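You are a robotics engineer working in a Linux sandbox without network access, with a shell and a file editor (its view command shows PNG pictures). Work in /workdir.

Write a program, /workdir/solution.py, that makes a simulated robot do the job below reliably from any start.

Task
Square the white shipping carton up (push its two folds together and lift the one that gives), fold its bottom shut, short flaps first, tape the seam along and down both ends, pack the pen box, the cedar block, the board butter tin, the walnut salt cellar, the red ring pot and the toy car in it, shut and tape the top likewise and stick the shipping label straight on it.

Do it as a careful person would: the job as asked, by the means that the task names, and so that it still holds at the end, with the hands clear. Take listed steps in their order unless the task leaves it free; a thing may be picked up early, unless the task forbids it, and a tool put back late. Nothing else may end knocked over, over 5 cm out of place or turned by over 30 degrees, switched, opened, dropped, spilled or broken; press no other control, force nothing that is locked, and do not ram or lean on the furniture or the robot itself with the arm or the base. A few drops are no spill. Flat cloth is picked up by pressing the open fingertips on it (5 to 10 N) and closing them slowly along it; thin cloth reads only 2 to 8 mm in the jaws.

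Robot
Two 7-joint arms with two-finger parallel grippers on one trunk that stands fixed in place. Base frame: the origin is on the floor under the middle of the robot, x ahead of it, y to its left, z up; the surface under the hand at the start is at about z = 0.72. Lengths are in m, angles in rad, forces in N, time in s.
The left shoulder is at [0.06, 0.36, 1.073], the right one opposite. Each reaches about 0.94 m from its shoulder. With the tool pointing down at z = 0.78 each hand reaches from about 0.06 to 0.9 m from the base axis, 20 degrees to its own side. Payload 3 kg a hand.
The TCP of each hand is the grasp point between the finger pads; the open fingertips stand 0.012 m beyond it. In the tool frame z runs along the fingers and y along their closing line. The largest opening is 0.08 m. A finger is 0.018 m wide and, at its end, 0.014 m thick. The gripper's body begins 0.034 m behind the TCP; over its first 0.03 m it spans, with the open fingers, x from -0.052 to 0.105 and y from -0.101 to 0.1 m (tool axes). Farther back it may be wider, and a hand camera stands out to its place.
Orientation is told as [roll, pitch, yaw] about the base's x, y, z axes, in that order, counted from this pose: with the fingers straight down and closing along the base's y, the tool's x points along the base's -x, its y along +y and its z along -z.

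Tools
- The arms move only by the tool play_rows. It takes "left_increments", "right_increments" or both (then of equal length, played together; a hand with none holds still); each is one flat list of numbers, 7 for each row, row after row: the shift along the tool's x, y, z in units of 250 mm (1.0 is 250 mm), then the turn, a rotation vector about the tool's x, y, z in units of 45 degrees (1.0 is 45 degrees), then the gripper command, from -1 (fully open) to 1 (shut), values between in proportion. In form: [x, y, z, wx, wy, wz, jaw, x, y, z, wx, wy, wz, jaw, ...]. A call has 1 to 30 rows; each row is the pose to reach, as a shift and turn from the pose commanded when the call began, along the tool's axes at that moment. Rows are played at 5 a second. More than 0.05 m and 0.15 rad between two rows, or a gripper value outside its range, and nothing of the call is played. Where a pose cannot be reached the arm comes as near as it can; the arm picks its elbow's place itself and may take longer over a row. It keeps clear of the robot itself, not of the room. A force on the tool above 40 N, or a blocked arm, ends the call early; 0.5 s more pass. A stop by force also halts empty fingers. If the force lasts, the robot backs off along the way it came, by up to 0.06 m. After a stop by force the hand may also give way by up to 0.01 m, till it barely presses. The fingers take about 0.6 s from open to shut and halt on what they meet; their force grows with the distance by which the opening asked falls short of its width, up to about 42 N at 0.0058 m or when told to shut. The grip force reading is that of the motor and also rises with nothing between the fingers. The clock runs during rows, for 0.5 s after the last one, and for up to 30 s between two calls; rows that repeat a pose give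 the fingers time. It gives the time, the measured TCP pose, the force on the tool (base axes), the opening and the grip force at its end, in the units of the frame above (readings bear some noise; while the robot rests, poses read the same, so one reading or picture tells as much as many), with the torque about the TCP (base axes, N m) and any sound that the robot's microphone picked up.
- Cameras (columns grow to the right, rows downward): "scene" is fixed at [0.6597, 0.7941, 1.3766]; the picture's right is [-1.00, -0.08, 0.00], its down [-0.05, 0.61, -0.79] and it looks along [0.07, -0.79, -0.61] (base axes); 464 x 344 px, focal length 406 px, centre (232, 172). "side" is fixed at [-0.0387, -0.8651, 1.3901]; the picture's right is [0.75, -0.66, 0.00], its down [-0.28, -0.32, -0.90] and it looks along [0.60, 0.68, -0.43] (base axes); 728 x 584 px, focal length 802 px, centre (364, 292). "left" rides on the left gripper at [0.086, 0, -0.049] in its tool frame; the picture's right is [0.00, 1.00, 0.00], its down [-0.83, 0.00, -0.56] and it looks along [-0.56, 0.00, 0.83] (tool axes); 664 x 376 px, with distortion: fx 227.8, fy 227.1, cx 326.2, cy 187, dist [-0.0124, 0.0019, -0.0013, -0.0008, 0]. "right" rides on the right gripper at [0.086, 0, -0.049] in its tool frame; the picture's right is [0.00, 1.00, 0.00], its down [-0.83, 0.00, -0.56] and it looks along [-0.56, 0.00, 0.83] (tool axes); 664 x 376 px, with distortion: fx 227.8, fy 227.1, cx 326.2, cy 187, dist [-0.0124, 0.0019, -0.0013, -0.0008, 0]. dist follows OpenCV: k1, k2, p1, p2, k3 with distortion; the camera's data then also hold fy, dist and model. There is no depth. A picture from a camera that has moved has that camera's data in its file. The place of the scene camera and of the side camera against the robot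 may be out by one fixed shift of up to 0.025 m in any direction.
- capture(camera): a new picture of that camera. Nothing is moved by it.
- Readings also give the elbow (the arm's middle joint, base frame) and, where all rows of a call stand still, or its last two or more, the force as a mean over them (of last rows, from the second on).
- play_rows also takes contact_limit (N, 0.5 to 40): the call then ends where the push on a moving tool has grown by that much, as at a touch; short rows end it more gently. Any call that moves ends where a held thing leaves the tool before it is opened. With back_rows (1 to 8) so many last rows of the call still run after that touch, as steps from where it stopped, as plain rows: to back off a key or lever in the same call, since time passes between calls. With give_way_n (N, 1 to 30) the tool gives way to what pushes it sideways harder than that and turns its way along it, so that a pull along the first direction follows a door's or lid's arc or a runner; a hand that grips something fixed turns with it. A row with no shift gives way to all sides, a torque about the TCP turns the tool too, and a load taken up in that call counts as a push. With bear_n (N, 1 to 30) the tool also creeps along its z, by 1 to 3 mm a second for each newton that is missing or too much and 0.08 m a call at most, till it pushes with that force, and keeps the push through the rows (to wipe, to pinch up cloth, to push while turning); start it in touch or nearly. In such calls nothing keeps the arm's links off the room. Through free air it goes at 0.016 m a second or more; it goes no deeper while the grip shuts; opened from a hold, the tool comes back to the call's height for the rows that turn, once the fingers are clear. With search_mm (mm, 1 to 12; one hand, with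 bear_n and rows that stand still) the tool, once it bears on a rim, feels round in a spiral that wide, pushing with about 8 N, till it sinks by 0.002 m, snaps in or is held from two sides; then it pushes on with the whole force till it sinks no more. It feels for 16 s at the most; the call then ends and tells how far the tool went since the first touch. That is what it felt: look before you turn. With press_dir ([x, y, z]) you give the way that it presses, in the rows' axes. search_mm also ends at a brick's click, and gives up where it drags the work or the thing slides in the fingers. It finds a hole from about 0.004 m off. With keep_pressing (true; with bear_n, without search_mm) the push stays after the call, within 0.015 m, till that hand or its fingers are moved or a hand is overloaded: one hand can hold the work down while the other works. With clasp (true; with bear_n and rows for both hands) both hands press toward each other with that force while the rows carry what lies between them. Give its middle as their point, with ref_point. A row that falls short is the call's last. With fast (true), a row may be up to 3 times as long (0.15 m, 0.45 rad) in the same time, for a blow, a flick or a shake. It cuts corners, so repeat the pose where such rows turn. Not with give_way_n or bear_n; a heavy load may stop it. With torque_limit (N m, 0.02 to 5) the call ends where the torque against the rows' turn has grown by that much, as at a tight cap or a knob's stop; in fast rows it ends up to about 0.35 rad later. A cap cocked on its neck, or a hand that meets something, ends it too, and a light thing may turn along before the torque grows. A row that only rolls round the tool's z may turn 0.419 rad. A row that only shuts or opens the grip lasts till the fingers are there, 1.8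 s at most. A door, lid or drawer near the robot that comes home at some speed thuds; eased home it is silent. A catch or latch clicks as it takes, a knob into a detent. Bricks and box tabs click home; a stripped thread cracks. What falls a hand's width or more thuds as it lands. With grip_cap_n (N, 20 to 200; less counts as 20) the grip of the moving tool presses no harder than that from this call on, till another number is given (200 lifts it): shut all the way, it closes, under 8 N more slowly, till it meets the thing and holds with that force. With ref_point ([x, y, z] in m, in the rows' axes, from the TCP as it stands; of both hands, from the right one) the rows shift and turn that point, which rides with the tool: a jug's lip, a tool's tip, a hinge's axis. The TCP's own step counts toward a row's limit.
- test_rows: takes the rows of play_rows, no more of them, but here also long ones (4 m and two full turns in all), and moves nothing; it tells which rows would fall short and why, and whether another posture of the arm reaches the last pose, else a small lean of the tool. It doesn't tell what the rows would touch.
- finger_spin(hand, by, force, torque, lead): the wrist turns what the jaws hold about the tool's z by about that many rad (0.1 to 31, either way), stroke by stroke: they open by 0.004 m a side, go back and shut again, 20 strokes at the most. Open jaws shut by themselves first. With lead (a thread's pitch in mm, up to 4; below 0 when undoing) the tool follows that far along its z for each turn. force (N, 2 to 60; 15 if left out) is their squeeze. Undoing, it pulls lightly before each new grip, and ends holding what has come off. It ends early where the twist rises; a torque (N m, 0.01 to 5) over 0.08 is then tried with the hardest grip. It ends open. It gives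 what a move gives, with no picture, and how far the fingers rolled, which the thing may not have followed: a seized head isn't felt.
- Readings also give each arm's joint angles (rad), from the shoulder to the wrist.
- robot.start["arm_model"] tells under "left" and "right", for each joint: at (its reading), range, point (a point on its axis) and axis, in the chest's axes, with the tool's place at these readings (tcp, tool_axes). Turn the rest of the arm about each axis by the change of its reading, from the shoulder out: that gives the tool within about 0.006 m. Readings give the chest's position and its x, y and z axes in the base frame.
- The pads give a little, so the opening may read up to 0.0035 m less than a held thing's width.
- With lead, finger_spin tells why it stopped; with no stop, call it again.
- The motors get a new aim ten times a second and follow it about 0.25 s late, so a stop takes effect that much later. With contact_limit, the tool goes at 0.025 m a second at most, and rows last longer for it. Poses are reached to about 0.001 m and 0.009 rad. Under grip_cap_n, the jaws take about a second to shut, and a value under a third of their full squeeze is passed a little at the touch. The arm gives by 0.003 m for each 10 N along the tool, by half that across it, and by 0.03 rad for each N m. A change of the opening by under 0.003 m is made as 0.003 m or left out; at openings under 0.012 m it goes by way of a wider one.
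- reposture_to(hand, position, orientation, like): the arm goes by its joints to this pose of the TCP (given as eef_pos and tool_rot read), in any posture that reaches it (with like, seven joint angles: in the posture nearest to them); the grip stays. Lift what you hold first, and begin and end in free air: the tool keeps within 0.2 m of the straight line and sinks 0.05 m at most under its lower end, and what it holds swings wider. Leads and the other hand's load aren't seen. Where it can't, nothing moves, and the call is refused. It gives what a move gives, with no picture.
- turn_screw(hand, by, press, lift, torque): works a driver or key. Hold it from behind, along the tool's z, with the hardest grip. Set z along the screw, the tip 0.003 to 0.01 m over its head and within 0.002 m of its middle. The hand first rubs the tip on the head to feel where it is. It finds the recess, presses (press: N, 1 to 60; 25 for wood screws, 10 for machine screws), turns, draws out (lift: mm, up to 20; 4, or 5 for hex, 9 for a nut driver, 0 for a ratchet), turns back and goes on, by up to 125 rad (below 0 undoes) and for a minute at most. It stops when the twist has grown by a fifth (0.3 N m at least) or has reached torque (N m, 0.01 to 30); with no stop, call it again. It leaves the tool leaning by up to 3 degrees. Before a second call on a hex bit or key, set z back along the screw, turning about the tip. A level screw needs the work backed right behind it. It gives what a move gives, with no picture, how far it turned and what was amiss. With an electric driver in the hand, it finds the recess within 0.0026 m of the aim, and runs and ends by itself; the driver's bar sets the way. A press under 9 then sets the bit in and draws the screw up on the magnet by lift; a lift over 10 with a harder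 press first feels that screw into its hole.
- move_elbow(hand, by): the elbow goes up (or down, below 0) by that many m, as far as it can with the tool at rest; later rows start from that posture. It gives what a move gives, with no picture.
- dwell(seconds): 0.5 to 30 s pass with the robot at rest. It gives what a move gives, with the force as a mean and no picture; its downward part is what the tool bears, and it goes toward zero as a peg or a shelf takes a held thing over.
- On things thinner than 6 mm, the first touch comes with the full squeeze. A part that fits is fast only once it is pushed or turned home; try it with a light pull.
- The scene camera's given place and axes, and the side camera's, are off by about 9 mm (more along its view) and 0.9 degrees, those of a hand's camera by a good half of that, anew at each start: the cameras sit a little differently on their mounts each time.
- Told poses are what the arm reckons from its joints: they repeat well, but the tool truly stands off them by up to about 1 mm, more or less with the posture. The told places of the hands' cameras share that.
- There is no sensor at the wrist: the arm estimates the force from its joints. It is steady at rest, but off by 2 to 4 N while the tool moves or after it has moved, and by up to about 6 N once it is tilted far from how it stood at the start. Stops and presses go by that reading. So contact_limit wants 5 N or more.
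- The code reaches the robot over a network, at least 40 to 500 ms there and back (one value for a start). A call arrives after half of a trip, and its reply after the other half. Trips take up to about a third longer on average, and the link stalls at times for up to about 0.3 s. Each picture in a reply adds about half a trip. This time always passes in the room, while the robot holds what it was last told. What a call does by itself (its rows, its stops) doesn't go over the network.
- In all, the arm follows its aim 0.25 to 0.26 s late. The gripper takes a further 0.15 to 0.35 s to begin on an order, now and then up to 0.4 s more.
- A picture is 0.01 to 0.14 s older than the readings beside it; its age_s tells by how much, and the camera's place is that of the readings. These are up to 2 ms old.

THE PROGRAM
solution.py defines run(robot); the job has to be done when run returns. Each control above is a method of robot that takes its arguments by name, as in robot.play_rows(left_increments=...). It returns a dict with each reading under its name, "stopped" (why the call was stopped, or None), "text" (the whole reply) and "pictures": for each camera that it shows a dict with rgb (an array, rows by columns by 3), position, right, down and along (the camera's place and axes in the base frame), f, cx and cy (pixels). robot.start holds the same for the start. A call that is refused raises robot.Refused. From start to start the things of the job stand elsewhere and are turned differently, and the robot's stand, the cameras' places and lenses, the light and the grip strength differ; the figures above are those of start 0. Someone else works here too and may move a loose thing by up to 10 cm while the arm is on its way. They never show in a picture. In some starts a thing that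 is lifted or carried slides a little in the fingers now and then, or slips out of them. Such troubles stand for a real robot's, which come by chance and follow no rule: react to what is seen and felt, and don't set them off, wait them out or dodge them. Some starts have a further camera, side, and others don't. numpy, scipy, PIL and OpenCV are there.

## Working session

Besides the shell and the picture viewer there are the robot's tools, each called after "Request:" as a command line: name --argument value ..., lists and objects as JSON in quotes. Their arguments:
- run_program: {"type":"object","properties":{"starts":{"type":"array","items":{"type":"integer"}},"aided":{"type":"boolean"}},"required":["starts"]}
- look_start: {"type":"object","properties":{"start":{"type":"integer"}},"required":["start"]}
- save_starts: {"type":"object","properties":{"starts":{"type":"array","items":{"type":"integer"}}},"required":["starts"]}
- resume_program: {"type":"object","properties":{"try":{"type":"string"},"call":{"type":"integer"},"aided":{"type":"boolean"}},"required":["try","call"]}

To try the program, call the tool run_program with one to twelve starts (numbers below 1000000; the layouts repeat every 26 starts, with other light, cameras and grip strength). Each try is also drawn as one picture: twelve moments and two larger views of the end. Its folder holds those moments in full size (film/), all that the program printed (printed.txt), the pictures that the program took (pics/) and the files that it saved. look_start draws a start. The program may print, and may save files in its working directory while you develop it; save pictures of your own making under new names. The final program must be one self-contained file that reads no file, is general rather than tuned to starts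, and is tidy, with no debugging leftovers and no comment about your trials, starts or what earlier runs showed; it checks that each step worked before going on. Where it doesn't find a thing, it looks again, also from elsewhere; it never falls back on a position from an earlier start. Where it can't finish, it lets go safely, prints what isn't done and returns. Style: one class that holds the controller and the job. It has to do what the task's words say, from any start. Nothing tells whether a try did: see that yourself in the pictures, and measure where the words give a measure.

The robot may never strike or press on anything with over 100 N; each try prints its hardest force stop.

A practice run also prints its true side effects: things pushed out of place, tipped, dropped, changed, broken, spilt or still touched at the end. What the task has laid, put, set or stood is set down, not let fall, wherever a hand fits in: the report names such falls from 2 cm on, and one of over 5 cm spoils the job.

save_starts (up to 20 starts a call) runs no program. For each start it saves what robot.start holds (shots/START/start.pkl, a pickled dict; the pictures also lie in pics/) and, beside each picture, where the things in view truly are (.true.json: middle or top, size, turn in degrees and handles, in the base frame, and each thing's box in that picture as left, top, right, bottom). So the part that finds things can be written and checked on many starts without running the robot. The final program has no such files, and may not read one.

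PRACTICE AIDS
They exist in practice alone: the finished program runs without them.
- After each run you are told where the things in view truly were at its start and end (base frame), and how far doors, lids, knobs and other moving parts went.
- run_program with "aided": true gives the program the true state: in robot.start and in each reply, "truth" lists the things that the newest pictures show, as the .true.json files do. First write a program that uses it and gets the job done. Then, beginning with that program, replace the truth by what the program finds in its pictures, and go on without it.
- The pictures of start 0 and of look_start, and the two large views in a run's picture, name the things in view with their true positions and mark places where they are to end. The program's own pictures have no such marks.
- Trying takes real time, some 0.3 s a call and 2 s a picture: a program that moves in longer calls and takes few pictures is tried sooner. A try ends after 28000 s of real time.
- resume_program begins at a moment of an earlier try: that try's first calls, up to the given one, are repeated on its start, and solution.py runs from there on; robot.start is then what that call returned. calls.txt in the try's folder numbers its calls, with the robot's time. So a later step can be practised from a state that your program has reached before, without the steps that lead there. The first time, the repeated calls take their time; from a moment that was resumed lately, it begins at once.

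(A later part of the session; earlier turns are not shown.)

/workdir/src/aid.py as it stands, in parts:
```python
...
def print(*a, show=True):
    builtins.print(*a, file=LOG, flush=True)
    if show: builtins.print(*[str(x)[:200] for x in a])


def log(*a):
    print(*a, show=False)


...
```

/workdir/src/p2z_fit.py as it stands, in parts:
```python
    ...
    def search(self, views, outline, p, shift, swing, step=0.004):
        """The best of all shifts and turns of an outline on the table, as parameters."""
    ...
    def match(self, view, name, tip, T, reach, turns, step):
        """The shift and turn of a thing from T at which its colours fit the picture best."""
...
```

```bash
cd /workdir; grep -n -A22 "== 25" runs/074_start61/log.txt | cut -c1-230; echo; grep -n -A26 "== 25" runs/074_start63/log.txt | cut -c1-230
```

```text
542:== 25 stick the label on call=528 t=1053 real=1550
543-   fit [0.6801 0.0602] [2.7] 0.25
544-[529 1056s] take_label:1363 | l [0.52,0.28,1.059] e[0.2,0.3,-0.6] F[1,-1,-2] g0.0800 
545-[530 1059s] sight:744 | r [0.796,-0.301,0.96] e[-0.2,-0.6,0.7] F[-1,1,0] g0.0800 
546-[531 1060s] look:382 | r [0.796,-0.3,0.96] e[-0.6,-0.1,0.2] F[-1,1,0] g0.0800 
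547-   spot shipping label 0.9 [ 0.9217 -0.3187  0.72  ] 90.0 tip0 ([0.924, -0.32, 0.795], -90.0, 0)
548-[533 1063s] home_in:756 | r [0.872,-0.308,0.959] e[0.0,0.0,0.0] F[-1,1,-2] g0.0800 
549-   STOP 533 the right hand fell short by 0.126 m and 107 degrees {'right': [0.239, 1.241, -0.435, 0.438, 0.138, 1.438, 1.358]}
550-While trying to stick the label on: the right hand fell short by 0.126 m and 107 degrees
551-[534 1065s] let_go:347 | l [0.519,0.281,1.09] e[-0.3,0.7,0.4] F[0,-1,-1] g0.0800 | r [0.868,-0.3,0.988] e[-2.0,0.1,-0.2] F[-1,2,-1] g0.0800 
552-[535 1066s] reset:322 | l [0.519,0.281,1.09] e[-0.3,0.6,0.1] F[0,-1,-1] g0.0800 
553-[537 1068s] reset:322 | r [0.868,-0.3,0.988] e[0.0,0.0,0.0] F[-1,1,-2] g0.0800 
554-   STOP 537 the right hand fell short by 0.062 m and 0 degrees {'right': [0.251, 1.176, -0.405, 0.478, 0.099, 1.459, 1.361]}
555-[539 1073s] rise:313 | l [0.52,0.28,1.06] e[0.0,0.0,0.0] F[0,1,-1] g0.0800 | r [0.52,-0.4,1.06] e[-0.2,-0.4,0.1] F[-1,1,0] g0.0800 
556-[540 1075s] find_carton:595 | l [0.57,0.158,1.042] e[-0.5,-0.2,0.5] F[1,0,0] g0.0800 | r [0.57,-0.159,1.042] e[-0.2,0.3,0.3] F[0,2,0] g0.0800 
557-[541 1076s] look:382 | l [0.57,0.158,1.042] e[-0.4,-0.3,0.5] F[0,0,0] g0.0800 | r [0.57,-0.159,1.042] e[-0.2,0.2,0.3] F[0,2,0] g0.0800 
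558-   fit [ 6.7e-01 -6.0e-04] [3.8] 0.89
559-   true [ 6.71e-01 -5.00e-04] 4 [90.2, 89.9, 90.2, 90.0] box [-0.089,-0.002,0.019] y-77.0 t0; block [0.098,0.046,0.018] y-86.0 t0; tin [0.05,0.03,0.02] y-84.0 t0; cellar [0.087,-0.031,0.026] y-78.0 t0; pot [0.011,-0.031,0.021]
560-   fit [0.6817 0.0603] [2.8] 0.25
561-[544 1079s] take_label:1363 | l [0.52,0.28,1.06] e[-0.5,0.3,0.5] F[1,0,-1] g0.0800 
562-[545 1082s] sight:744 | r [0.796,-0.3,0.96] e[0.0,-0.3,0.1] F[-1,1,0] g0.0800 
563-[546 1082s] look:382 | r [0.796,-0.3,0.959] e[-0.0,0.4,-0.2] F[-1,1,0] g0.0800 
564-   spot shipping label 0.9 [ 0.9217 -0.3187  0.72  ] 90.0 tip0 ([0.924, -0.32, 0.795], -90.0, 0)

540:== 25 stick the label on call=526 t=1073 real=1587
541-   fit [0.6888 0.0583] [1.6] 0.25
542-[527 1076s] take_label:1363 | l [0.52,0.28,1.061] e[-0.2,-0.2,0.7] F[1,0,-1] g0.0795 
543-[528 1079s] sight:744 | r [0.797,-0.3,0.959] e[0.2,0.1,-0.1] F[4,1,-1] g0.0792 
544-[529 1080s] look:382 | r [0.796,-0.3,0.96] e[-0.1,0.1,0.2] F[4,1,1] g0.0792 
545-   spot shipping label 0.89 [ 0.9247 -0.3203  0.72  ] 90.0 tip0 ([0.924, -0.32, 0.795], -90.0, 0)
546-[531 1084s] home_in:756 | r [0.873,-0.308,0.96] e[0.0,0.0,0.0] F[2,2,1] g0.0792 
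547-   STOP 531 the right hand fell short by 0.129 m and 108 degrees {'right': [0.248, 1.236, -0.457, 0.45, 0.155, 1.431, 1.349]}
548-While trying to stick the label on: the right hand fell short by 0.129 m and 108 degrees
549-[532 1086s] let_go:347 | l [0.52,0.28,1.09] e[-0.3,-0.0,0.2] F[1,0,0] g0.0795 | r [0.868,-0.301,0.987] e[-2.5,-0.4,-1.7] F[0,0,1] g0.0792 
550-[533 1087s] reset:322 | l [0.52,0.28,1.09] e[-0.2,-0.0,-0.1] F[1,0,0] g0.0795 
551-[535 1089s] reset:322 | r [0.868,-0.3,0.987] e[0.0,0.0,0.0] F[0,-1,2] g0.0792 
552-   STOP 535 the right hand fell short by 0.063 m and 0 degrees {'right': [0.25, 1.168, -0.386, 0.494, 0.079, 1.45, 1.361]}
553-[537 1094s] rise:313 | l [0.52,0.28,1.06] e[0.1,-0.0,0.0] F[0,0,1] g0.0795 | r [0.52,-0.4,1.06] e[0.3,0.2,0.1] F[2,-2,1] g0.0792 
554-[538 1096s] find_carton:595 | l [0.571,0.158,1.041] e[-0.3,-0.2,-0.1] F[0,0,1] g0.0795 | r [0.571,-0.159,1.042] e[-0.0,0.3,0.5] F[2,0,0] g0.0792 
555-[539 1097s] look:382 | l [0.571,0.158,1.041] e[-0.2,0.2,-0.4] F[0,0,1] g0.0795 | r [0.571,-0.159,1.041] e[0.4,0.4,0.0] F[3,0,1] g0.0792 
556-   fit [ 0.67  -0.001] [4.0] 0.88
557-   true [ 6.7e-01 -5.0e-04] 4 [90.1, 89.9, 90.2, 89.9] box [-0.083,-0.007,0.019] y-71.0 t0; block [0.099,0.033,0.018] y-86.0 t0; tin [0.039,0.028,0.02] y-87.0 t0; cellar [0.087,-0.034,0.026] y-91.0 t0; pot [0.01,-0.031,0.021] 
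558-   fit [0.6909 0.0583] [1.8] 0.25
559-[542 1100s] take_label:1363 | l [0.52,0.28,1.06] e[-0.1,0.0,0.4] F[0,-1,0] g0.0795 
560-[543 1103s] sight:744 | r [0.796,-0.3,0.959] e[0.1,-0.5,-0.2] F[2,1,0] g0.0792 
561-[544 1104s] look:382 | r [0.796,-0.3,0.96] e[-0.2,0.0,0.2] F[1,2,0] g0.0792 
562-   spot shipping label 0.91 [ 0.9247 -0.3202  0.72  ] -90.7 tip0 ([0.924, -0.32, 0.795], -90.0, 0)
563-[546 1106s] home_in:756 | r [0.86,-0.319,0.907] e[0.4,-0.1,0.5] F[1,1,1] g0.0792 
564-[547 1107s] look:382 | r [0.86,-0.319,0.907] e[0.2,-0.1,0.4] F[3,0,1] g0.0792 
565-   spot shipping label 0.91 [ 0.9254 -0.3202  0.72  ] -90.0 tip0 ([0.924, -0.32, 0.795], -90.0, 0)
566-[550 1114s] take_label:1370 | r [0.841,-0.321,0.8] e[0.3,-0.6,0.2] F[4,0,3] g0.0340 
```

```bash
cd /workdir; for s in 55 57; do echo "--- $s"; awk '/== 14/{p=1} /== 16/{p=0} p' runs/074_start$s/log.txt | grep -v "find_carton\|rise:\|look:\|reset:\|  fit" | cut -c1-330; done
```

```text
--- 55
== 14 pack the walnut salt cellar call=398 t=817 real=1104
[399 822s] pack:1340 | r [0.52,-0.4,1.06] e[-0.4,-0.2,-0.1] F[1,1,0] g0.0790 
[400 824s] sight:744 | l [0.72,0.22,0.98] e[0.4,0.6,0.2] F[1,-1,1] g0.0800 
   spot walnut salt cellar 0.85 [0.7955 0.3955 0.72  ] -90.0 tip0 ([0.795, 0.393, 0.738], -150.0, 0)
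   spot red ring pot 0.94 [0.749  0.2793 0.735 ] -90.0 tip0 ([0.749, 0.278, 0.752], -98.0, 0)
   spot toy car 0.99 [0.668  0.2402 0.735 ] -94.0 tip0 ([0.668, 0.239, 0.752], -94.0, 0)
[403 830s] home_in:756 | l [0.796,0.396,0.81] e[0.2,0.1,-0.4] F[0,0,1] g0.0800 
   spot walnut salt cellar 0.96 [0.7947 0.391  0.72  ] -90.0 tip0 ([0.795, 0.393, 0.738], -150.0, 0)
[406 833s] pick:1276 | l [0.795,0.396,0.785] e[0.2,0.5,0.4] F[-1,-1,1] g0.0800 
[407 834s] pick:1277 | l [0.795,0.396,0.785] e[0.1,0.5,0.3] F[-1,-1,1] g0.0712 
[408 837s] pick:1278 | l [0.795,0.395,0.75] e[0.5,0.4,0.1] F[1,-1,0] g0.0712 
[409 840s] pick:1283 | l [0.795,0.395,0.75] e[0.3,0.4,-0.1] F[1,-1,0] g0.0534 
[410 841s] pick:1283 | l [0.795,0.395,0.75] e[0.3,0.4,-0.1] F[1,-1,0] g0.0534 
[411 842s] pick:1287 | l [0.795,0.395,0.77] e[0.1,0.2,0.1] F[1,-1,0] g0.0534 
[412 844s] pick:1288 | l [0.795,0.395,0.81] e[0.0,0.4,0.0] F[1,-1,-1] g0.0534 
[413 849s] set_down:1299 | l [0.657,-0.103,0.933] e[0.2,0.0,0.2] F[1,-1,3] g0.0534 
[414 857s] set_down:1300 | l [0.676,-0.106,0.772] e[0.3,0.3,0.1] F[1,-2,-2] g0.0534 
[415 858s] set_down:1301 | l [0.675,-0.106,0.758] e[0.1,0.5,0.3] F[1,0,0] g0.0534 
[416 859s] set_down:1302 | l [0.675,-0.106,0.758] e[0.0,0.5,0.3] F[1,-1,0] g0.0534 
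[417 861s] set_down:1306 | l [0.675,-0.106,0.758] e[0.1,0.5,0.2] F[0,-2,1] g0.0634 
[418 863s] set_down:1309 | l [0.671,-0.105,0.785] e[0.3,0.2,0.2] F[1,-1,-1] g0.0714 
[419 865s] push_aside:1316 | l [0.627,-0.097,0.785] e[0.3,0.1,-0.3] F[1,1,0] g0.0484 
[420 866s] push_aside:1317 | l [0.627,-0.097,0.785] e[0.3,0.2,-0.4] F[1,1,0] g0.0233 
[421 867s] push_aside:1317 | l [0.627,-0.097,0.785] e[0.3,0.2,-0.3] F[1,1,0] g0.0000 
[422 869s] push_aside:1318 | l [0.627,-0.097,0.769] e[0.2,0.3,-0.6] F[1,1,1] g0.0000 
[423 872s] push_aside:1319 | l [0.668,-0.106,0.77] e[-2.3,-1.2,10.5] F[-7,0,18] g0.0000 
[424 879s] push_aside:1320 | l [0.674,-0.109,0.782] e[0.0,0.0,0.0] F[-1,-1,-1] g0.0247 
   STOP 424 stopped in row 4 (left hand): the force on the tool passed its limit at 58 N (the readings are from after the stop); the commanded pose is now the mea 
While trying to pack the walnut salt cellar: stopped in row 4 (left hand): the force on the tool passed its limit at 58 N (the readings are from after the stop); the commanded pose is now the measured one
[425 882s] let_go:347 | l [0.675,-0.108,0.812] e[-0.2,0.6,0.2] F[1,-1,0] g0.0349 | r [0.52,-0.4,1.09] e[-0.3,0.0,-0.3] F[2,0,-2] g0.0790 
   true [ 0.695 -0.085] -10 [0.5, -0.5, -0.7, -1.5] box [-0.071,-0.007,0.019] y-76.0 t0; block [0.095,0.029,0.018] y-98.0 t0; tin [0.049,0.024,0.02] y-114.0 t0; cellar [0.051,-0.031,0.026] y-165.0 t0
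== 15 pack the red ring pot call=434 t=894 real=1199
[435 898s] park:317 | l [0.52,0.28,1.06] e[0.4,0.3,-0.2] F[2,0,-1] g0.0798 | r [0.52,-0.4,1.06] e[-0.1,-0.4,0.2] F[1,1,1] g0.0790 
[436 901s] drag_box:873 | r [0.678,-0.171,0.968] e[-0.1,-1.3,0.8] F[0,1,0] g0.0398 
[437 906s] drag_box:874 | r [0.678,-0.169,0.892] e[-0.1,0.3,0.7] F[1,0,0] g0.0398 
[438 910s] drag_box:875 | r [0.678,-0.17,0.892] e[-0.2,-0.1,-0.0] F[1,-1,1] g0.0034 
[439 911s] drag_box:875 | r [0.678,-0.17,0.892] e[-0.2,-0.1,-0.0] F[1,-1,2] g0.0034 
[440 914s] drag_box:876 | r [0.653,-0.163,0.892] e[-0.1,0.3,0.2] F[2,0,0] g0.0034 
[441 916s] drag_box:878 | r [0.654,-0.163,0.892] e[0.1,0.2,0.2] F[2,0,0] g0.0404 
   true [ 0.6715 -0.078 ] -11 [0.1, -0.5, -0.7, -1.5] box [-0.07,-0.008,0.019] y-77.0 t0; block [0.095,0.031,0.018] y-99.0 t0; tin [0.049,0.025,0.02] y-115.0 t0; cellar [0.051,-0.031,0.026] y-166.0 t0
[447 925s] pack:1340 | r [0.52,-0.4,1.06] e[0.2,-0.3,0.0] F[1,1,0] g0.0800 
[448 928s] sight:744 | l [0.62,0.301,1.05] e[-0.5,0.6,0.2] F[0,0,1] g0.0798 
   spot order board 0.88 [0.7835 0.2238 0.72  ] 82.5 tip0 ([0.787, 0.223, 0.727], -98.0, 0)
[451 931s] sight:744 | l [0.72,0.22,0.98] e[-0.2,-0.4,0.3] F[0,-2,1] g0.0798 
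   spot red ring pot 0.94 [0.749 0.28  0.735] -90.0 tip0 ([0.749, 0.278, 0.752], -98.0, 0)
   spot toy car 0.98 [0.668  0.2402 0.735 ] 85.2 tip0 ([0.668, 0.239, 0.752], -94.0, 0)
[454 936s] home_in:756 | l [0.749,0.28,0.817] e[-0.0,0.1,0.0] F[0,-1,0] g0.0798 
   spot red ring pot 0.97 [0.7498 0.277  0.735 ] -45.0 tip0 ([0.749, 0.278, 0.752], -98.0, 0)
[457 939s] pick:1276 | l [0.747,0.28,0.793] e[-0.1,-0.3,0.9] F[1,1,0] g0.0798 
[458 942s] pick:1277 | l [0.747,0.28,0.792] e[-0.3,-0.2,0.4] F[1,1,0] g0.0574 
[459 944s] pick:1278 | l [0.747,0.279,0.757] e[0.0,-0.5,-0.3] F[0,0,-1] g0.0574 
[460 946s] pick:1283 | l [0.747,0.279,0.757] e[0.0,-0.5,-0.1] F[0,0,0] g0.0407 
[461 947s] pick:1283 | l [0.747,0.279,0.757] e[0.1,-0.6,-0.1] F[0,1,-1] g0.0407 
[462 949s] pick:1287 | l [0.747,0.28,0.777] e[0.3,0.1,0.0] F[0,1,0] g0.0407 
[463 950s] pick:1288 | l [0.747,0.28,0.817] e[0.2,0.3,-0.3] F[0,1,-1] g0.0407 
[464 955s] set_down:1299 | l [0.664,-0.104,0.933] e[-0.3,-0.6,0.1] F[0,-1,0] g0.0407 
[465 963s] set_down:1300 | l [0.676,-0.106,0.776] e[0.0,0.0,0.0] F[1,-1,0] g0.0407 
   STOP 465 stopped in row 4 (left hand): the force on the tool changed by as much as was asked; the commanded pose now lies on the row's line, as far along as th 
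[466 964s] set_down:1302 | l [0.676,-0.106,0.776] e[0.1,-0.3,0.4] F[1,-1,0] g0.0407 
[467 966s] set_down:1306 | l [0.676,-0.106,0.776] e[0.1,-0.3,0.4] F[1,-1,0] g0.0497 
[468 967s] set_down:1309 | l [0.678,-0.107,0.781] e[-0.2,-1.0,-0.3] F[0,-1,0] g0.0577 
[469 970s] pack:1352 | l [0.664,-0.105,0.978] e[-0.1,-1.7,0.0] F[0,0,-1] g0.0577 
   true [ 0.6715 -0.078 ] -11 [0.1, -0.5, -0.7, -1.5] box [-0.07,-0.008,0.019] y-77.0 t0; block [0.095,0.031,0.018] y-99.0 t0; tin [0.049,0.025,0.02] y-115.0 t0; cellar [0.063,-0.033,0.026] y-167.0 t0; pot [0.009,-0.03,0.021] y-154.0 t0
-- 15 pack the red ring pot: 2 tries, call 474
--- 57
== 14 pack the walnut salt cellar call=435 t=944 real=1244
[436 950s] pack:1340 | r [0.52,-0.4,1.06] e[0.0,-0.5,0.4] F[1,-2,1] g0.0796 
[437 952s] sight:744 | l [0.72,0.22,0.98] e[0.2,0.0,0.4] F[-3,0,0] g0.0799 
   spot walnut salt cellar 0.87 [0.7986 0.3932 0.72  ] -90.0 tip0 ([0.796, 0.392, 0.738], -139.0, 0)
   spot red ring pot 0.93 [0.767  0.2777 0.735 ] -90.0 tip0 ([0.765, 0.278, 0.752], -94.0, 0)
   spot toy car 0.99 [0.6883 0.2327 0.735 ] -90.0 tip0 ([0.687, 0.233, 0.752], -90.0, 0)
[440 958s] home_in:756 | l [0.799,0.393,0.81] e[0.5,-0.2,-0.2] F[-3,0,0] g0.0799 
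   spot walnut salt cellar 0.93 [0.7964 0.3902 0.72  ] -90.0 tip0 ([0.796, 0.392, 0.738], -139.0, 0)
[443 962s] pick:1276 | l [0.796,0.394,0.785] e[0.1,-0.5,0.3] F[-2,-1,1] g0.0799 
[444 964s] pick:1277 | l [0.796,0.394,0.785] e[0.1,-0.4,0.1] F[-1,0,0] g0.0709 
[445 966s] pick:1278 | l [0.796,0.393,0.75] e[0.3,-0.8,0.5] F[-2,0,1] g0.0709 
[446 969s] pick:1283 | l [0.796,0.393,0.75] e[0.2,-0.8,0.3] F[-2,1,1] g0.0535 
[447 970s] pick:1283 | l [0.796,0.393,0.75] e[0.1,-0.8,0.3] F[-2,1,0] g0.0535 
[448 972s] pick:1287 | l [0.796,0.394,0.77] e[-0.1,-0.4,0.3] F[-2,0,-2] g0.0535 
[449 973s] pick:1288 | l [0.797,0.394,0.81] e[0.5,0.1,-0.1] F[-3,1,0] g0.0535 
[450 979s] set_down:1299 | l [0.66,-0.11,0.932] e[-0.2,0.0,0.0] F[-2,0,-1] g0.0535 
[451 987s] set_down:1300 | l [0.678,-0.114,0.772] e[-0.2,-0.2,0.1] F[-2,-1,-1] g0.0535 
[452 988s] set_down:1301 | l [0.678,-0.114,0.758] e[-0.2,-0.1,0.3] F[-3,0,-1] g0.0535 
[453 990s] set_down:1302 | l [0.678,-0.114,0.758] e[-0.3,0.0,0.2] F[-3,0,-1] g0.0535 
[454 991s] set_down:1306 | l [0.678,-0.114,0.758] e[-0.3,0.0,0.2] F[-3,0,-1] g0.0634 
[455 993s] set_down:1309 | l [0.674,-0.113,0.785] e[0.1,-0.0,0.4] F[-2,0,0] g0.0715 
[456 996s] push_aside:1316 | l [0.63,-0.104,0.785] e[-0.1,-0.3,-0.1] F[-1,0,-1] g0.0515 
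[457 998s] push_aside:1317 | l [0.63,-0.104,0.785] e[-0.1,-0.3,-0.1] F[-1,0,-1] g0.0234 
[458 999s] push_aside:1317 | l [0.63,-0.104,0.785] e[-0.1,-0.3,-0.1] F[-1,0,-1] g0.0000 
[459 1000s] push_aside:1318 | l [0.63,-0.104,0.77] e[-0.3,-0.3,0.1] F[-1,1,-1] g0.0000 
[460 1004s] push_aside:1319 | l [0.671,-0.114,0.771] e[-2.1,-1.2,11.6] F[-10,1,19] g0.0000 
[461 1007s] push_aside:1320 | l [0.674,-0.113,0.762] e[0.9,-0.1,2.7] F[0,0,5] g0.0571 
[462 1008s] push_aside:1321 | l [0.659,-0.11,0.763] e[-0.8,0.3,-0.2] F[-1,-1,0] g0.0409 
[463 1011s] pack:1352 | l [0.66,-0.11,0.977] e[-0.2,0.2,-0.3] F[-3,0,-1] g0.0095 
   true [ 0.6845 -0.086 ] -11 [-1.0, -1.4, 0.0, -1.5] box [-0.083,-0.004,0.019] y-88.0 t0; block [0.096,0.034,0.018] y-98.0 t0; tin [0.049,0.03,0.02] y-55.0 t0; cellar [0.055,-0.031,0.026] y-148.0 t0
== 15 pack the red ring pot call=468 t=1016 real=1331
[469 1022s] park:317 | l [0.52,0.28,1.06] e[0.3,-0.1,-0.1] F[-1,-1,-1] g0.0796 | r [0.52,-0.4,1.06] e[-0.3,-0.1,0.1] F[0,0,2] g0.0796 
[470 1025s] drag_box:873 | r [0.667,-0.172,0.966] e[0.1,0.9,-0.3] F[0,-1,1] g0.0396 
[471 1029s] drag_box:874 | r [0.667,-0.173,0.892] e[0.2,0.1,0.1] F[0,-1,0] g0.0396 
[472 1033s] drag_box:875 | r [0.667,-0.173,0.892] e[0.2,0.2,0.1] F[0,-1,0] g0.0034 
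[473 1035s] drag_box:875 | r [0.667,-0.173,0.892] e[0.2,0.2,0.1] F[0,0,0] g0.0034 
[474 1038s] drag_box:876 | r [0.653,-0.164,0.892] e[-0.2,0.0,0.2] F[1,-1,1] g0.0034 
[475 1039s] drag_box:878 | r [0.653,-0.164,0.892] e[-0.2,-0.1,0.3] F[0,0,1] g0.0403 
   true [ 0.6705 -0.0795] -11 [0.0, -1.4, 0.0, -1.5] box [-0.083,-0.002,0.019] y-88.0 t0; block [0.097,0.035,0.018] y-99.0 t0; tin [0.05,0.031,0.02] y-55.0 t0; cellar [0.055,-0.031,0.026] y-148.0 t0
[481 1050s] pack:1340 | r [0.52,-0.4,1.06] e[-0.4,-0.2,-0.3] F[2,1,0] g0.0799 
[482 1053s] sight:744 | l [0.62,0.3,1.05] e[-0.1,0.1,0.3] F[-2,0,-1] g0.0796 
   spot order board 0.87 [0.8045 0.2238 0.72  ] -94.0 tip0 ([0.807, 0.225, 0.727], -94.0, 0)
[485 1057s] sight:744 | l [0.72,0.22,0.98] e[0.1,-0.5,0.2] F[-3,0,2] g0.0796 
   spot red ring pot 0.92 [0.7663 0.2777 0.735 ] -90.0 tip0 ([0.765, 0.278, 0.752], -94.0, 0)
   spot toy car 0.99 [0.6883 0.2327 0.735 ] -90.0 tip0 ([0.687, 0.233, 0.752], -90.0, 0)
[488 1062s] home_in:756 | l [0.767,0.278,0.818] e[0.8,0.1,1.1] F[-2,0,0] g0.0796 
   spot red ring pot 0.95 [0.7671 0.2769 0.735 ] -45.0 tip0 ([0.765, 0.278, 0.752], -94.0, 0)
[491 1066s] pick:1276 | l [0.765,0.28,0.792] e[0.3,0.2,0.4] F[-3,0,1] g0.0796 
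[492 1068s] pick:1277 | l [0.764,0.28,0.792] e[0.1,0.1,0.0] F[-3,-1,0] g0.0581 
[493 1070s] pick:1278 | l [0.764,0.28,0.757] e[0.2,0.0,-0.1] F[-2,0,0] g0.0581 
[494 1073s] pick:1283 | l [0.765,0.28,0.757] e[0.3,0.0,0.1] F[-2,0,0] g0.0407 
[495 1074s] pick:1283 | l [0.765,0.28,0.757] e[0.3,0.0,0.1] F[-2,0,0] g0.0407 
[496 1076s] pick:1287 | l [0.764,0.28,0.777] e[-0.0,0.3,-0.1] F[-2,-1,0] g0.0407 
[497 1077s] pick:1288 | l [0.764,0.28,0.817] e[-0.1,-0.0,-0.3] F[-1,-1,0] g0.0407 
[498 1082s] set_down:1299 | l [0.665,-0.107,0.932] e[0.1,0.1,-0.4] F[-2,-1,-1] g0.0407 
[499 1090s] set_down:1300 | l [0.677,-0.11,0.777] e[0.0,0.0,0.0] F[-2,1,1] g0.0407 
   STOP 499 stopped in row 4 (left hand): the force on the tool changed by as much as was asked; the commanded pose now lies on the row's line, as far along as th 
[500 1091s] set_down:1302 | l [0.676,-0.11,0.777] e[-0.1,-0.3,-0.1] F[-2,1,0] g0.0407 
[501 1093s] set_down:1306 | l [0.676,-0.11,0.777] e[-0.1,-0.3,-0.1] F[-2,0,0] g0.0506 
[502 1095s] set_down:1309 | l [0.678,-0.11,0.781] e[-0.7,0.0,-0.1] F[-2,0,0] g0.0576 
[503 1098s] pack:1352 | l [0.665,-0.107,0.978] e[0.3,0.3,0.6] F[-2,0,-1] g0.0576 
   true [ 0.6705 -0.0795] -11 [0.0, -1.4, 0.0, -1.5] box [-0.083,-0.002,0.019] y-88.0 t0; block [0.097,0.035,0.018] y-99.0 t0; tin [0.05,0.031,0.02] y-55.0 t0; cellar [0.068,-0.033,0.026] y-148.0 t0; pot [0.011,-0.031,0.021] y-150.0 t0
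-- 15 pack the red ring pot: 2 tries, call 508
```

```bash
cd /workdir; cat > dev/push.py <<'EOF'
import glob,re,sys
for f in sorted(sum((glob.glob(f"/workdir/runs/{r}_*/log.txt") for r in sys.argv[1:]),[])):
    L=open(f).read().splitlines(); step=None; out={}; k=0
    for l in L:
        m=re.match(r"== (\d+)",l)
        if m: step=int(m.group(1)); k=0
        if "push_aside" in l:
            n=int(re.search(r"push_aside:(\d+)",l).group(1)); 
            e=re.search(r"e\[(.*?)\] F\[(.*?)\]",l)
            out.setdefault(step,{})[n]=[float(x) for x in e.group(1).split(",")]
    s=f.split("/")[-2]
    for step,d in out.items():
        ks=sorted(d); 
        s+=f" | {step}: "+" ".join(f"{d[k][0]:.0f},{d[k][2]:.0f}" for k in ks[3:5])
    last=[l for l in L if l.startswith("   true") and "car" in l]
    if last: s+=" | "+" ".join(f"{n}{float(x)*1000:.0f}/{float(y)*1000:.0f}" for n,x,y in re.findall(r"(\w+) \[(-?[\d.]+),(-?[\d.]+),[\d.]+\] y",last[0]))
    print(s)
EOF
python3 dev/push.py 069 074; awk '/== 11/{p=1} /== 12/{p=0} p' runs/074_start57/log.txt | grep -v "find_carton\|rise:\|look:\|reset:\|  fit" | cut -c1-170 | head -70
```

```text
069_start26 | 11: 0,0 -0,0 | 12: -0,-1 -0,-0 | 13: -1,-0 -1,-0 | 14: 1,1 0,1 | box-74/-4 block93/38 tin47/30 cellar84/-32 pot11/-30 car-26/26
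069_start27 | 11: -0,-0 -0,-0 | 12: 0,0 -0,-0 | 13: -0,-1 -0,-0 | 14: -0,-0 -0,0 | box-86/-4 block99/35 tin51/27 cellar85/-31 pot11/-31 car-28/29
069_start28 | 11: -0,0 -0,0 | 12: -0,0 -0,0 | 13: -0,0 -0,0 | 14: 0,0 0,0 | box-85/-3 block99/35 tin44/30 cellar87/-34 pot12/-28 car-27/27
069_start29 | 11: 0,0 1,0 | 12: -0,0 -1,0 | 13: -0,0 -0,0 | 14: -1,-0 -1,0 | box-77/-8 block99/34 tin50/26 cellar88/-30 pot11/-30 car-24/21
069_start30 | 11: -0,-0 0,-0 | 12: 0,-0 0,0 | 13: -0,-0 -0,0 | 14: -0,0 -0,0 | box-83/-7 block98/33 tin42/26 cellar86/-32 pot11/-30 car-27/22
069_start31 | 11: -0,-0 0,-1 | 12: 0,-0 -0,0 | 13: 0,-0 0,-0 | 14: 0,-0 -0,0 | box-76/-7 block99/36 tin47/28 cellar88/-31 pot11/-30 car-26/30
069_start32 | 11: 0,0 0,0 | 12: 0,-0 0,0 | 13: 0,-0 -0,-0 | 14: 0,-0 0,0 | box-100/-3 block99/30 tin52/23 cellar85/-33 pot9/-32 car-26/27
069_start33 | 11: -1,0 -0,0 | 12: 1,0 0,0 | 13: 0,1 -0,0 | 14: -0,0 -0,0 | box-85/-6 block99/34 tin42/27 cellar84/-29 pot10/-33 car-27/28
069_start34 | 11: -0,-0 -0,-0 | 12: -0,0 0,0 | 13: -0,-1 -0,-1 | 14: -0,-0 0,-0 | box-83/-7 block99/31 tin53/26 cellar85/-33 pot10/-30 car-26/25
069_start36 | 11: -0,-0 0,0 | 12: -0,-0 -0,-0 | 13: 0,-0 0,-0 | 14: 0,0 0,0 | box-81/-6 block99/31 tin39/29 cellar86/-33 pot11/-29 car-28/24
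069_start37 | 11: 0,0 0,0 | 12: -0,-0 -0,-0 | 13: 0,1 0,0 | 14: 0,-0 0,-0 | box-87/-6 block97/36 tin50/30 cellar91/-33 pot9/-29 car-29/23
069_start38 | 11: -0,-0 0,-0 | 12: -0,0 -0,0 | 13: -0,0 -0,0 | 14: -0,0 -0,0 | box-86/-7 block99/39 tin51/31 cellar87/-29 pot11/-32 car-27/24
074_start52 | 11: 0,-0 0,-0 | 12: 0,0 0,0 | 13: -0,1 0,1 | 14: 0,0 0,0 | box-84/-7 block98/36 tin44/28 cellar85/-29 pot10/-30 car-27/20
074_start53 | 11: -0,0 -1,0 | 12: 0,-1 0,-0 | 13: -1,-0 -1,-0 | 14: -1,-1 -1,-0 | box-87/-6 block99/35 tin51/25 cellar82/-31 pot8/-31 car-28/26
074_start54 | 11: -0,-0 -0,-0 | 12: -0,0 -0,1 | 13: 0,1 0,1 | 14: 0,0 0,0 | box-87/-3 block98/47 tin48/31 cellar86/-34 pot11/-33 car-27/27
074_start55 | 11: 0,0 -0,0 | 12: 0,0 0,0 | 13: 1,0 0,0 | 14: -2,10 0,0 | box-71/-8 block95/31 tin49/25 cellar63/-33 pot9/-30 car-25/22
074_start56 | 11: -0,0 -0,0 | 12: 0,-0 0,-0 | 13: 0,1 0,0 | 14: -0,0 -0,0 | box-83/-8 block98/31 tin50/27 cellar86/-32 pot12/-30 car-29/24
074_start57 | 11: 0,1 -0,0 | 12: -0,0 -0,0 | 13: -0,0 -0,0 | 14: -2,12 1,3 | box-89/-2 block97/34 tin50/30 cellar68/-34 pot11/-32 car-28/25
074_start58 | 11: -0,-0 -0,0 | 12: 0,0 0,0 | 13: -0,-0 -0,0 | 14: 0,-0 0,-0 | box-84/-3 block96/40 tin50/31 cellar87/-32 pot12/-28 car-27/32
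074_start59 | 11: 0,0 0,0 | 12: -0,0 -0,0 | 13: -0,1 -0,1 | 14: -0,-0 -0,-0 | box-85/-7 block99/33 tin46/27 cellar85/-34 pot10/-31 car-28/25
074_start60 | 11: 1,0 0,0 | 12: -0,0 -1,0 | 13: 0,-1 0,-0 | 14: -0,-0 -0,-0 | box-89/-2 block99/39 tin50/29 cellar89/-33 pot10/-32 car-28/29
074_start61 | 11: 0,0 0,0 | 12: -0,0 -0,0 | 13: -0,-0 -0,-0 | 14: -0,0 0,0 | box-89/-3 block98/46 tin50/31 cellar86/-30 pot10/-31 car-28/28
074_start62 | 11: -0,0 -0,0 | 12: 0,0 0,0 | 13: -0,0 -0,0 | 14: -0,1 -0,1 | box-86/-7 block99/32 tin42/27 cellar85/-31 pot10/-32 car-27/23
074_start63 | 11: 0,1 -0,0 | 12: -0,0 -0,0 | 13: -0,0 -0,-0 | 14: 1,-0 0,-0 | box-82/-7 block99/32 tin40/27 cellar87/-35 pot10/-32 car-25/24
== 11 pack the pen box call=213 t=498 real=738
[214 503s] pack:1340 | r [0.52,-0.4,1.061] e[-0.1,-0.2,0.6] F[0,0,1] g0.0796 
[215 506s] sight:744 | l [0.62,0.3,1.05] e[0.0,0.4,-0.1] F[-2,0,1] g0.0799 
   spot order board 0.56 [0.8045 0.2238 0.72  ] -94.0 tip0 ([0.807, 0.225, 0.727], -94.0, 0)
[218 510s] sight:744 | l [0.72,0.22,0.98] e[-0.0,-0.3,0.3] F[-2,0,0] g0.0799 
   spot pen box 0.89 [0.932  0.2162 0.735 ] -93.2 tip0 ([0.929, 0.218, 0.747], -93.0, 0)
   spot cedar block 0.8 [0.761 0.184 0.735] 84.0 tip0 ([0.759, 0.184, 0.746], -97.0, 0)
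   spot board butter tin 0.93 [0.8525 0.2695 0.735 ] -90.0 tip0 ([0.85, 0.271, 0.748], -94.0, 0)
   spot walnut salt cellar 0.74 [0.8465 0.1758 0.735 ] -90.0 tip0 ([0.844, 0.177, 0.753], -94.0, 0)
   spot red ring pot 0.92 [0.767  0.2777 0.735 ] -90.0 tip0 ([0.765, 0.278, 0.752], -94.0, 0)
   spot toy car 0.99 [0.6883 0.2327 0.735 ] -90.0 tip0 ([0.687, 0.233, 0.752], -90.0, 0)
[221 516s] home_in:756 | l [0.761,0.184,0.815] e[0.2,-0.2,-0.3] F[-1,1,-1] g0.0799 
   spot cedar block 0.84 [0.7602 0.184  0.735 ] 84.0 tip0 ([0.759, 0.184, 0.746], -97.0, 0)
[224 519s] pick:1276 | l [0.76,0.176,0.79] e[0.4,-0.2,0.1] F[-2,0,-1] g0.0799 
[225 520s] pick:1277 | l [0.759,0.176,0.79] e[0.0,0.2,-0.3] F[-2,0,0] g0.0580 
[226 523s] pick:1278 | l [0.759,0.176,0.77] e[0.0,0.0,0.0] F[-2,0,0] g0.0580 
   STOP 226 stopped in row 1 (left hand): the force on the tool changed by as much as was asked; the commanded pose now lies on the row's line, as far along as th 
While trying to pack the pen box: the fingers do not get round the cedar block
[227 526s] let_go:347 | l [0.76,0.176,0.8] e[0.3,0.4,-0.1] F[-1,1,-1] g0.0680 | r [0.52,-0.4,1.09] e[-0.1,0.1,0.1] F[-1,-2,-1] g0.0796 
   true [ 0.671  -0.0785] -11 [0.7, -0.0, 0.8, 0.0] 
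[237 543s] pack:1340 | r [0.52,-0.4,1.06] e[0.1,-0.3,0.3] F[0,-1,1] g0.0796 
[238 547s] sight:744 | l [0.62,0.3,1.05] e[0.3,-0.1,0.2] F[-2,-1,0] g0.0799 
   spot order board 0.56 [0.8045 0.2238 0.72  ] -94.0 tip0 ([0.807, 0.225, 0.727], -94.0, 0)
[241 552s] sight:744 | l [0.72,0.221,0.981] e[-0.2,1.0,0.6] F[-1,0,0] g0.0799 
   spot pen box 0.9 [0.932  0.2162 0.735 ] -93.2 tip0 ([0.929, 0.218, 0.747], -93.0, 0)
   spot cedar block 0.86 [0.7865 0.202  0.735 ] 81.5 tip0 ([0.784, 0.203, 0.746], -98.0, 0)
   spot board butter tin 0.93 [0.8525 0.2695 0.735 ] -90.0 tip0 ([0.85, 0.271, 0.748], -94.0, 0)
   spot walnut salt cellar 0.58 [0.8473 0.1757 0.735 ] -90.0 tip0 ([0.844, 0.177, 0.753], -94.0, 0)
   spot red ring pot 0.93 [0.767  0.2777 0.735 ] -90.0 tip0 ([0.765, 0.278, 0.752], -94.0, 0)
   spot toy car 0.99 [0.6883 0.2327 0.735 ] -90.0 tip0 ([0.687, 0.233, 0.752], -90.0, 0)
[244 558s] home_in:756 | l [0.852,0.269,0.82] e[0.0,-0.1,-0.1] F[-1,1,0] g0.0799 
   spot board butter tin 0.99 [0.8517 0.2703 0.735 ] -135.0 tip0 ([0.85, 0.271, 0.748], -94.0, 0)
[247 561s] pick:1276 | l [0.849,0.267,0.796] e[0.0,-0.5,1.5] F[-2,0,0] g0.0799 
[248 563s] pick:1277 | l [0.849,0.267,0.795] e[0.0,-0.1,-0.1] F[-1,0,0] g0.0700 
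[249 565s] pick:1278 | l [0.849,0.267,0.76] e[-0.0,-0.3,-0.1] F[-1,0,0] g0.0700 
[250 568s] pick:1283 | l [0.849,0.267,0.76] e[0.0,-0.5,0.0] F[-1,0,0] g0.0522 
[251 569s] pick:1283 | l [0.849,0.267,0.76] e[0.0,-0.5,0.0] F[-1,0,0] g0.0522 
[252 571s] pick:1287 | l [0.848,0.267,0.779] e[-0.4,-0.5,-0.6] F[-1,0,-1] g0.0522 
[253 572s] pick:1288 | l [0.849,0.268,0.82] e[0.0,0.0,0.4] F[-1,1,-1] g0.0522 
[254 574s] put_down:333 | l [0.849,0.268,0.82] e[0.1,0.1,0.4] F[-1,1,-1] g0.0522 
[255 577s] put_down:336 | l [0.7,0.386,0.765] e[-0.1,0.3,0.2] F[-2,-1,-1] g0.0522 
[256 579s] put_down:337 | l [0.7,0.386,0.747] e[0.3,0.1,1.6] F[-1,1,2] g0.0522 
[257 581s] put_down:338 | l [0.7,0.386,0.745] e[0.2,-0.3,-0.1] F[-1,1,-1] g0.0761 
[258 583s] put_down:340 | l [0.7,0.386,0.795] e[-0.2,0.3,0.0] F[-2,0,-2] g0.0761 
[259 587s] sight:744 | l [0.62,0.3,1.049] e[0.5,-0.1,-1.1] F[-1,0,-1] g0.0799 
   spot order board 0.62 [0.8038 0.2245 0.72  ] -94.0 tip0 ([0.807, 0.225, 0.727], -94.0, 0)
[262 591s] sight:744 | l [0.72,0.22,0.98] e[-0.1,-0.4,0.1] F[-2,0,0] g0.0799 
   spot pen box 0.89 [0.9313 0.2163 0.735 ] -93.2 tip0 ([0.929, 0.218, 0.747], -93.0, 0)
   spot cedar block 0.84 [0.7858 0.202  0.735 ] 81.8 tip0 ([0.784, 0.203, 0.746], -98.0, 0)
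   spot board butter tin 0.93 [0.7033 0.3902 0.72  ] -90.0 tip0 ([0.701, 0.39, 0.733], -47.0, 0)
   spot walnut salt cellar 0.53 [0.8473 0.1758 0.735 ] -90.0 tip0 ([0.844, 0.177, 0.753], -94.0, 0)
   spot red ring pot 0.93 [0.767  0.2777 0.735 ] -90.0 tip0 ([0.765, 0.278, 0.752], -94.0, 0)
   spot toy car 0.99 [0.6883 0.2327 0.735 ] -90.0 tip0 ([0.687, 0.233, 0.752], -90.0, 0)
[265 596s] sight:744 | l [0.62,0.3,1.05] e[0.0,0.0,-0.3] F[-2,1,-1] g0.0799 
   spot walnut salt cellar 0.51 [0.8465 0.175  0.735 ] -90.0 tip0 ([0.844, 0.177, 0.753], -94.0, 0)
[268 601s] sight:744 | l [0.68,0.139,1.02] e[0.6,-0.6,-0.4] F[-1,0,0] g0.0799 
   spot walnut salt cellar 0.5 [0.8482 0.1755 0.735 ] -90.0 tip0 ([0.844, 0.177, 0.753], -94.0, 0)
[271 605s] sight:744 | l [0.701,-0.08,1.02] e[0.0,-0.9,-0.1] F[-2,0,0] g0.0799 
   spot walnut salt cellar 0.14 [0.666  0.1531 0.735 ] -94.5 tip90 ([0.844, 0.177, 0.753], -94.0, 0)
[274 611s] sight:744 | l [0.642,-0.129,1.0] e[0.5,0.1,-0.4] F[-2,0,1] g0.0799 
   spot walnut salt cellar 0.01 [ 0.4155 -0.1199  0.72  ] 81.5 tip90 ([0.844, 0.177, 0.753], -94.0, 0)
[277 616s] home_in:756 | l [0.847,0.176,0.825] e[0.0,0.0,0.3] F[-2,1,-1] g0.0799 
   spot walnut salt cellar 0.66 [0.8466 0.175  0.735 ] -45.0 tip0 ([0.844, 0.177, 0.753], -94.0, 0)
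[280 620s] pick:1276 | l [0.844,0.178,0.8] e[-0.1,-0.2,0.0] F[-2,1,-1] g0.0799 
[281 622s] pick:1277 | l [0.844,0.178,0.8] e[-0.0,-0.2,0.2] F[-1,-1,-1] g0.0709 
[282 624s] pick:1278 | l [0.844,0.177,0.765] e[0.0,-0.4,0.1] F[-1,0,-1] g0.0709 
[283 627s] pick:1283 | l [0.844,0.177,0.765] e[0.1,-0.5,0.3] F[-1,0,0] g0.0535 
[284 628s] pick:1283 | l [0.844,0.177,0.765] e[0.1,-0.5,0.3] F[-1,0,0] g0.0535 
[285 630s] pick:1287 | l [0.844,0.177,0.785] e[0.2,-0.5,-0.2] F[-2,0,0] g0.0535 
[286 631s] pick:1288 | l [0.843,0.178,0.824] e[-0.5,0.2,-0.7] F[-2,-1,-1] g0.0535 
```

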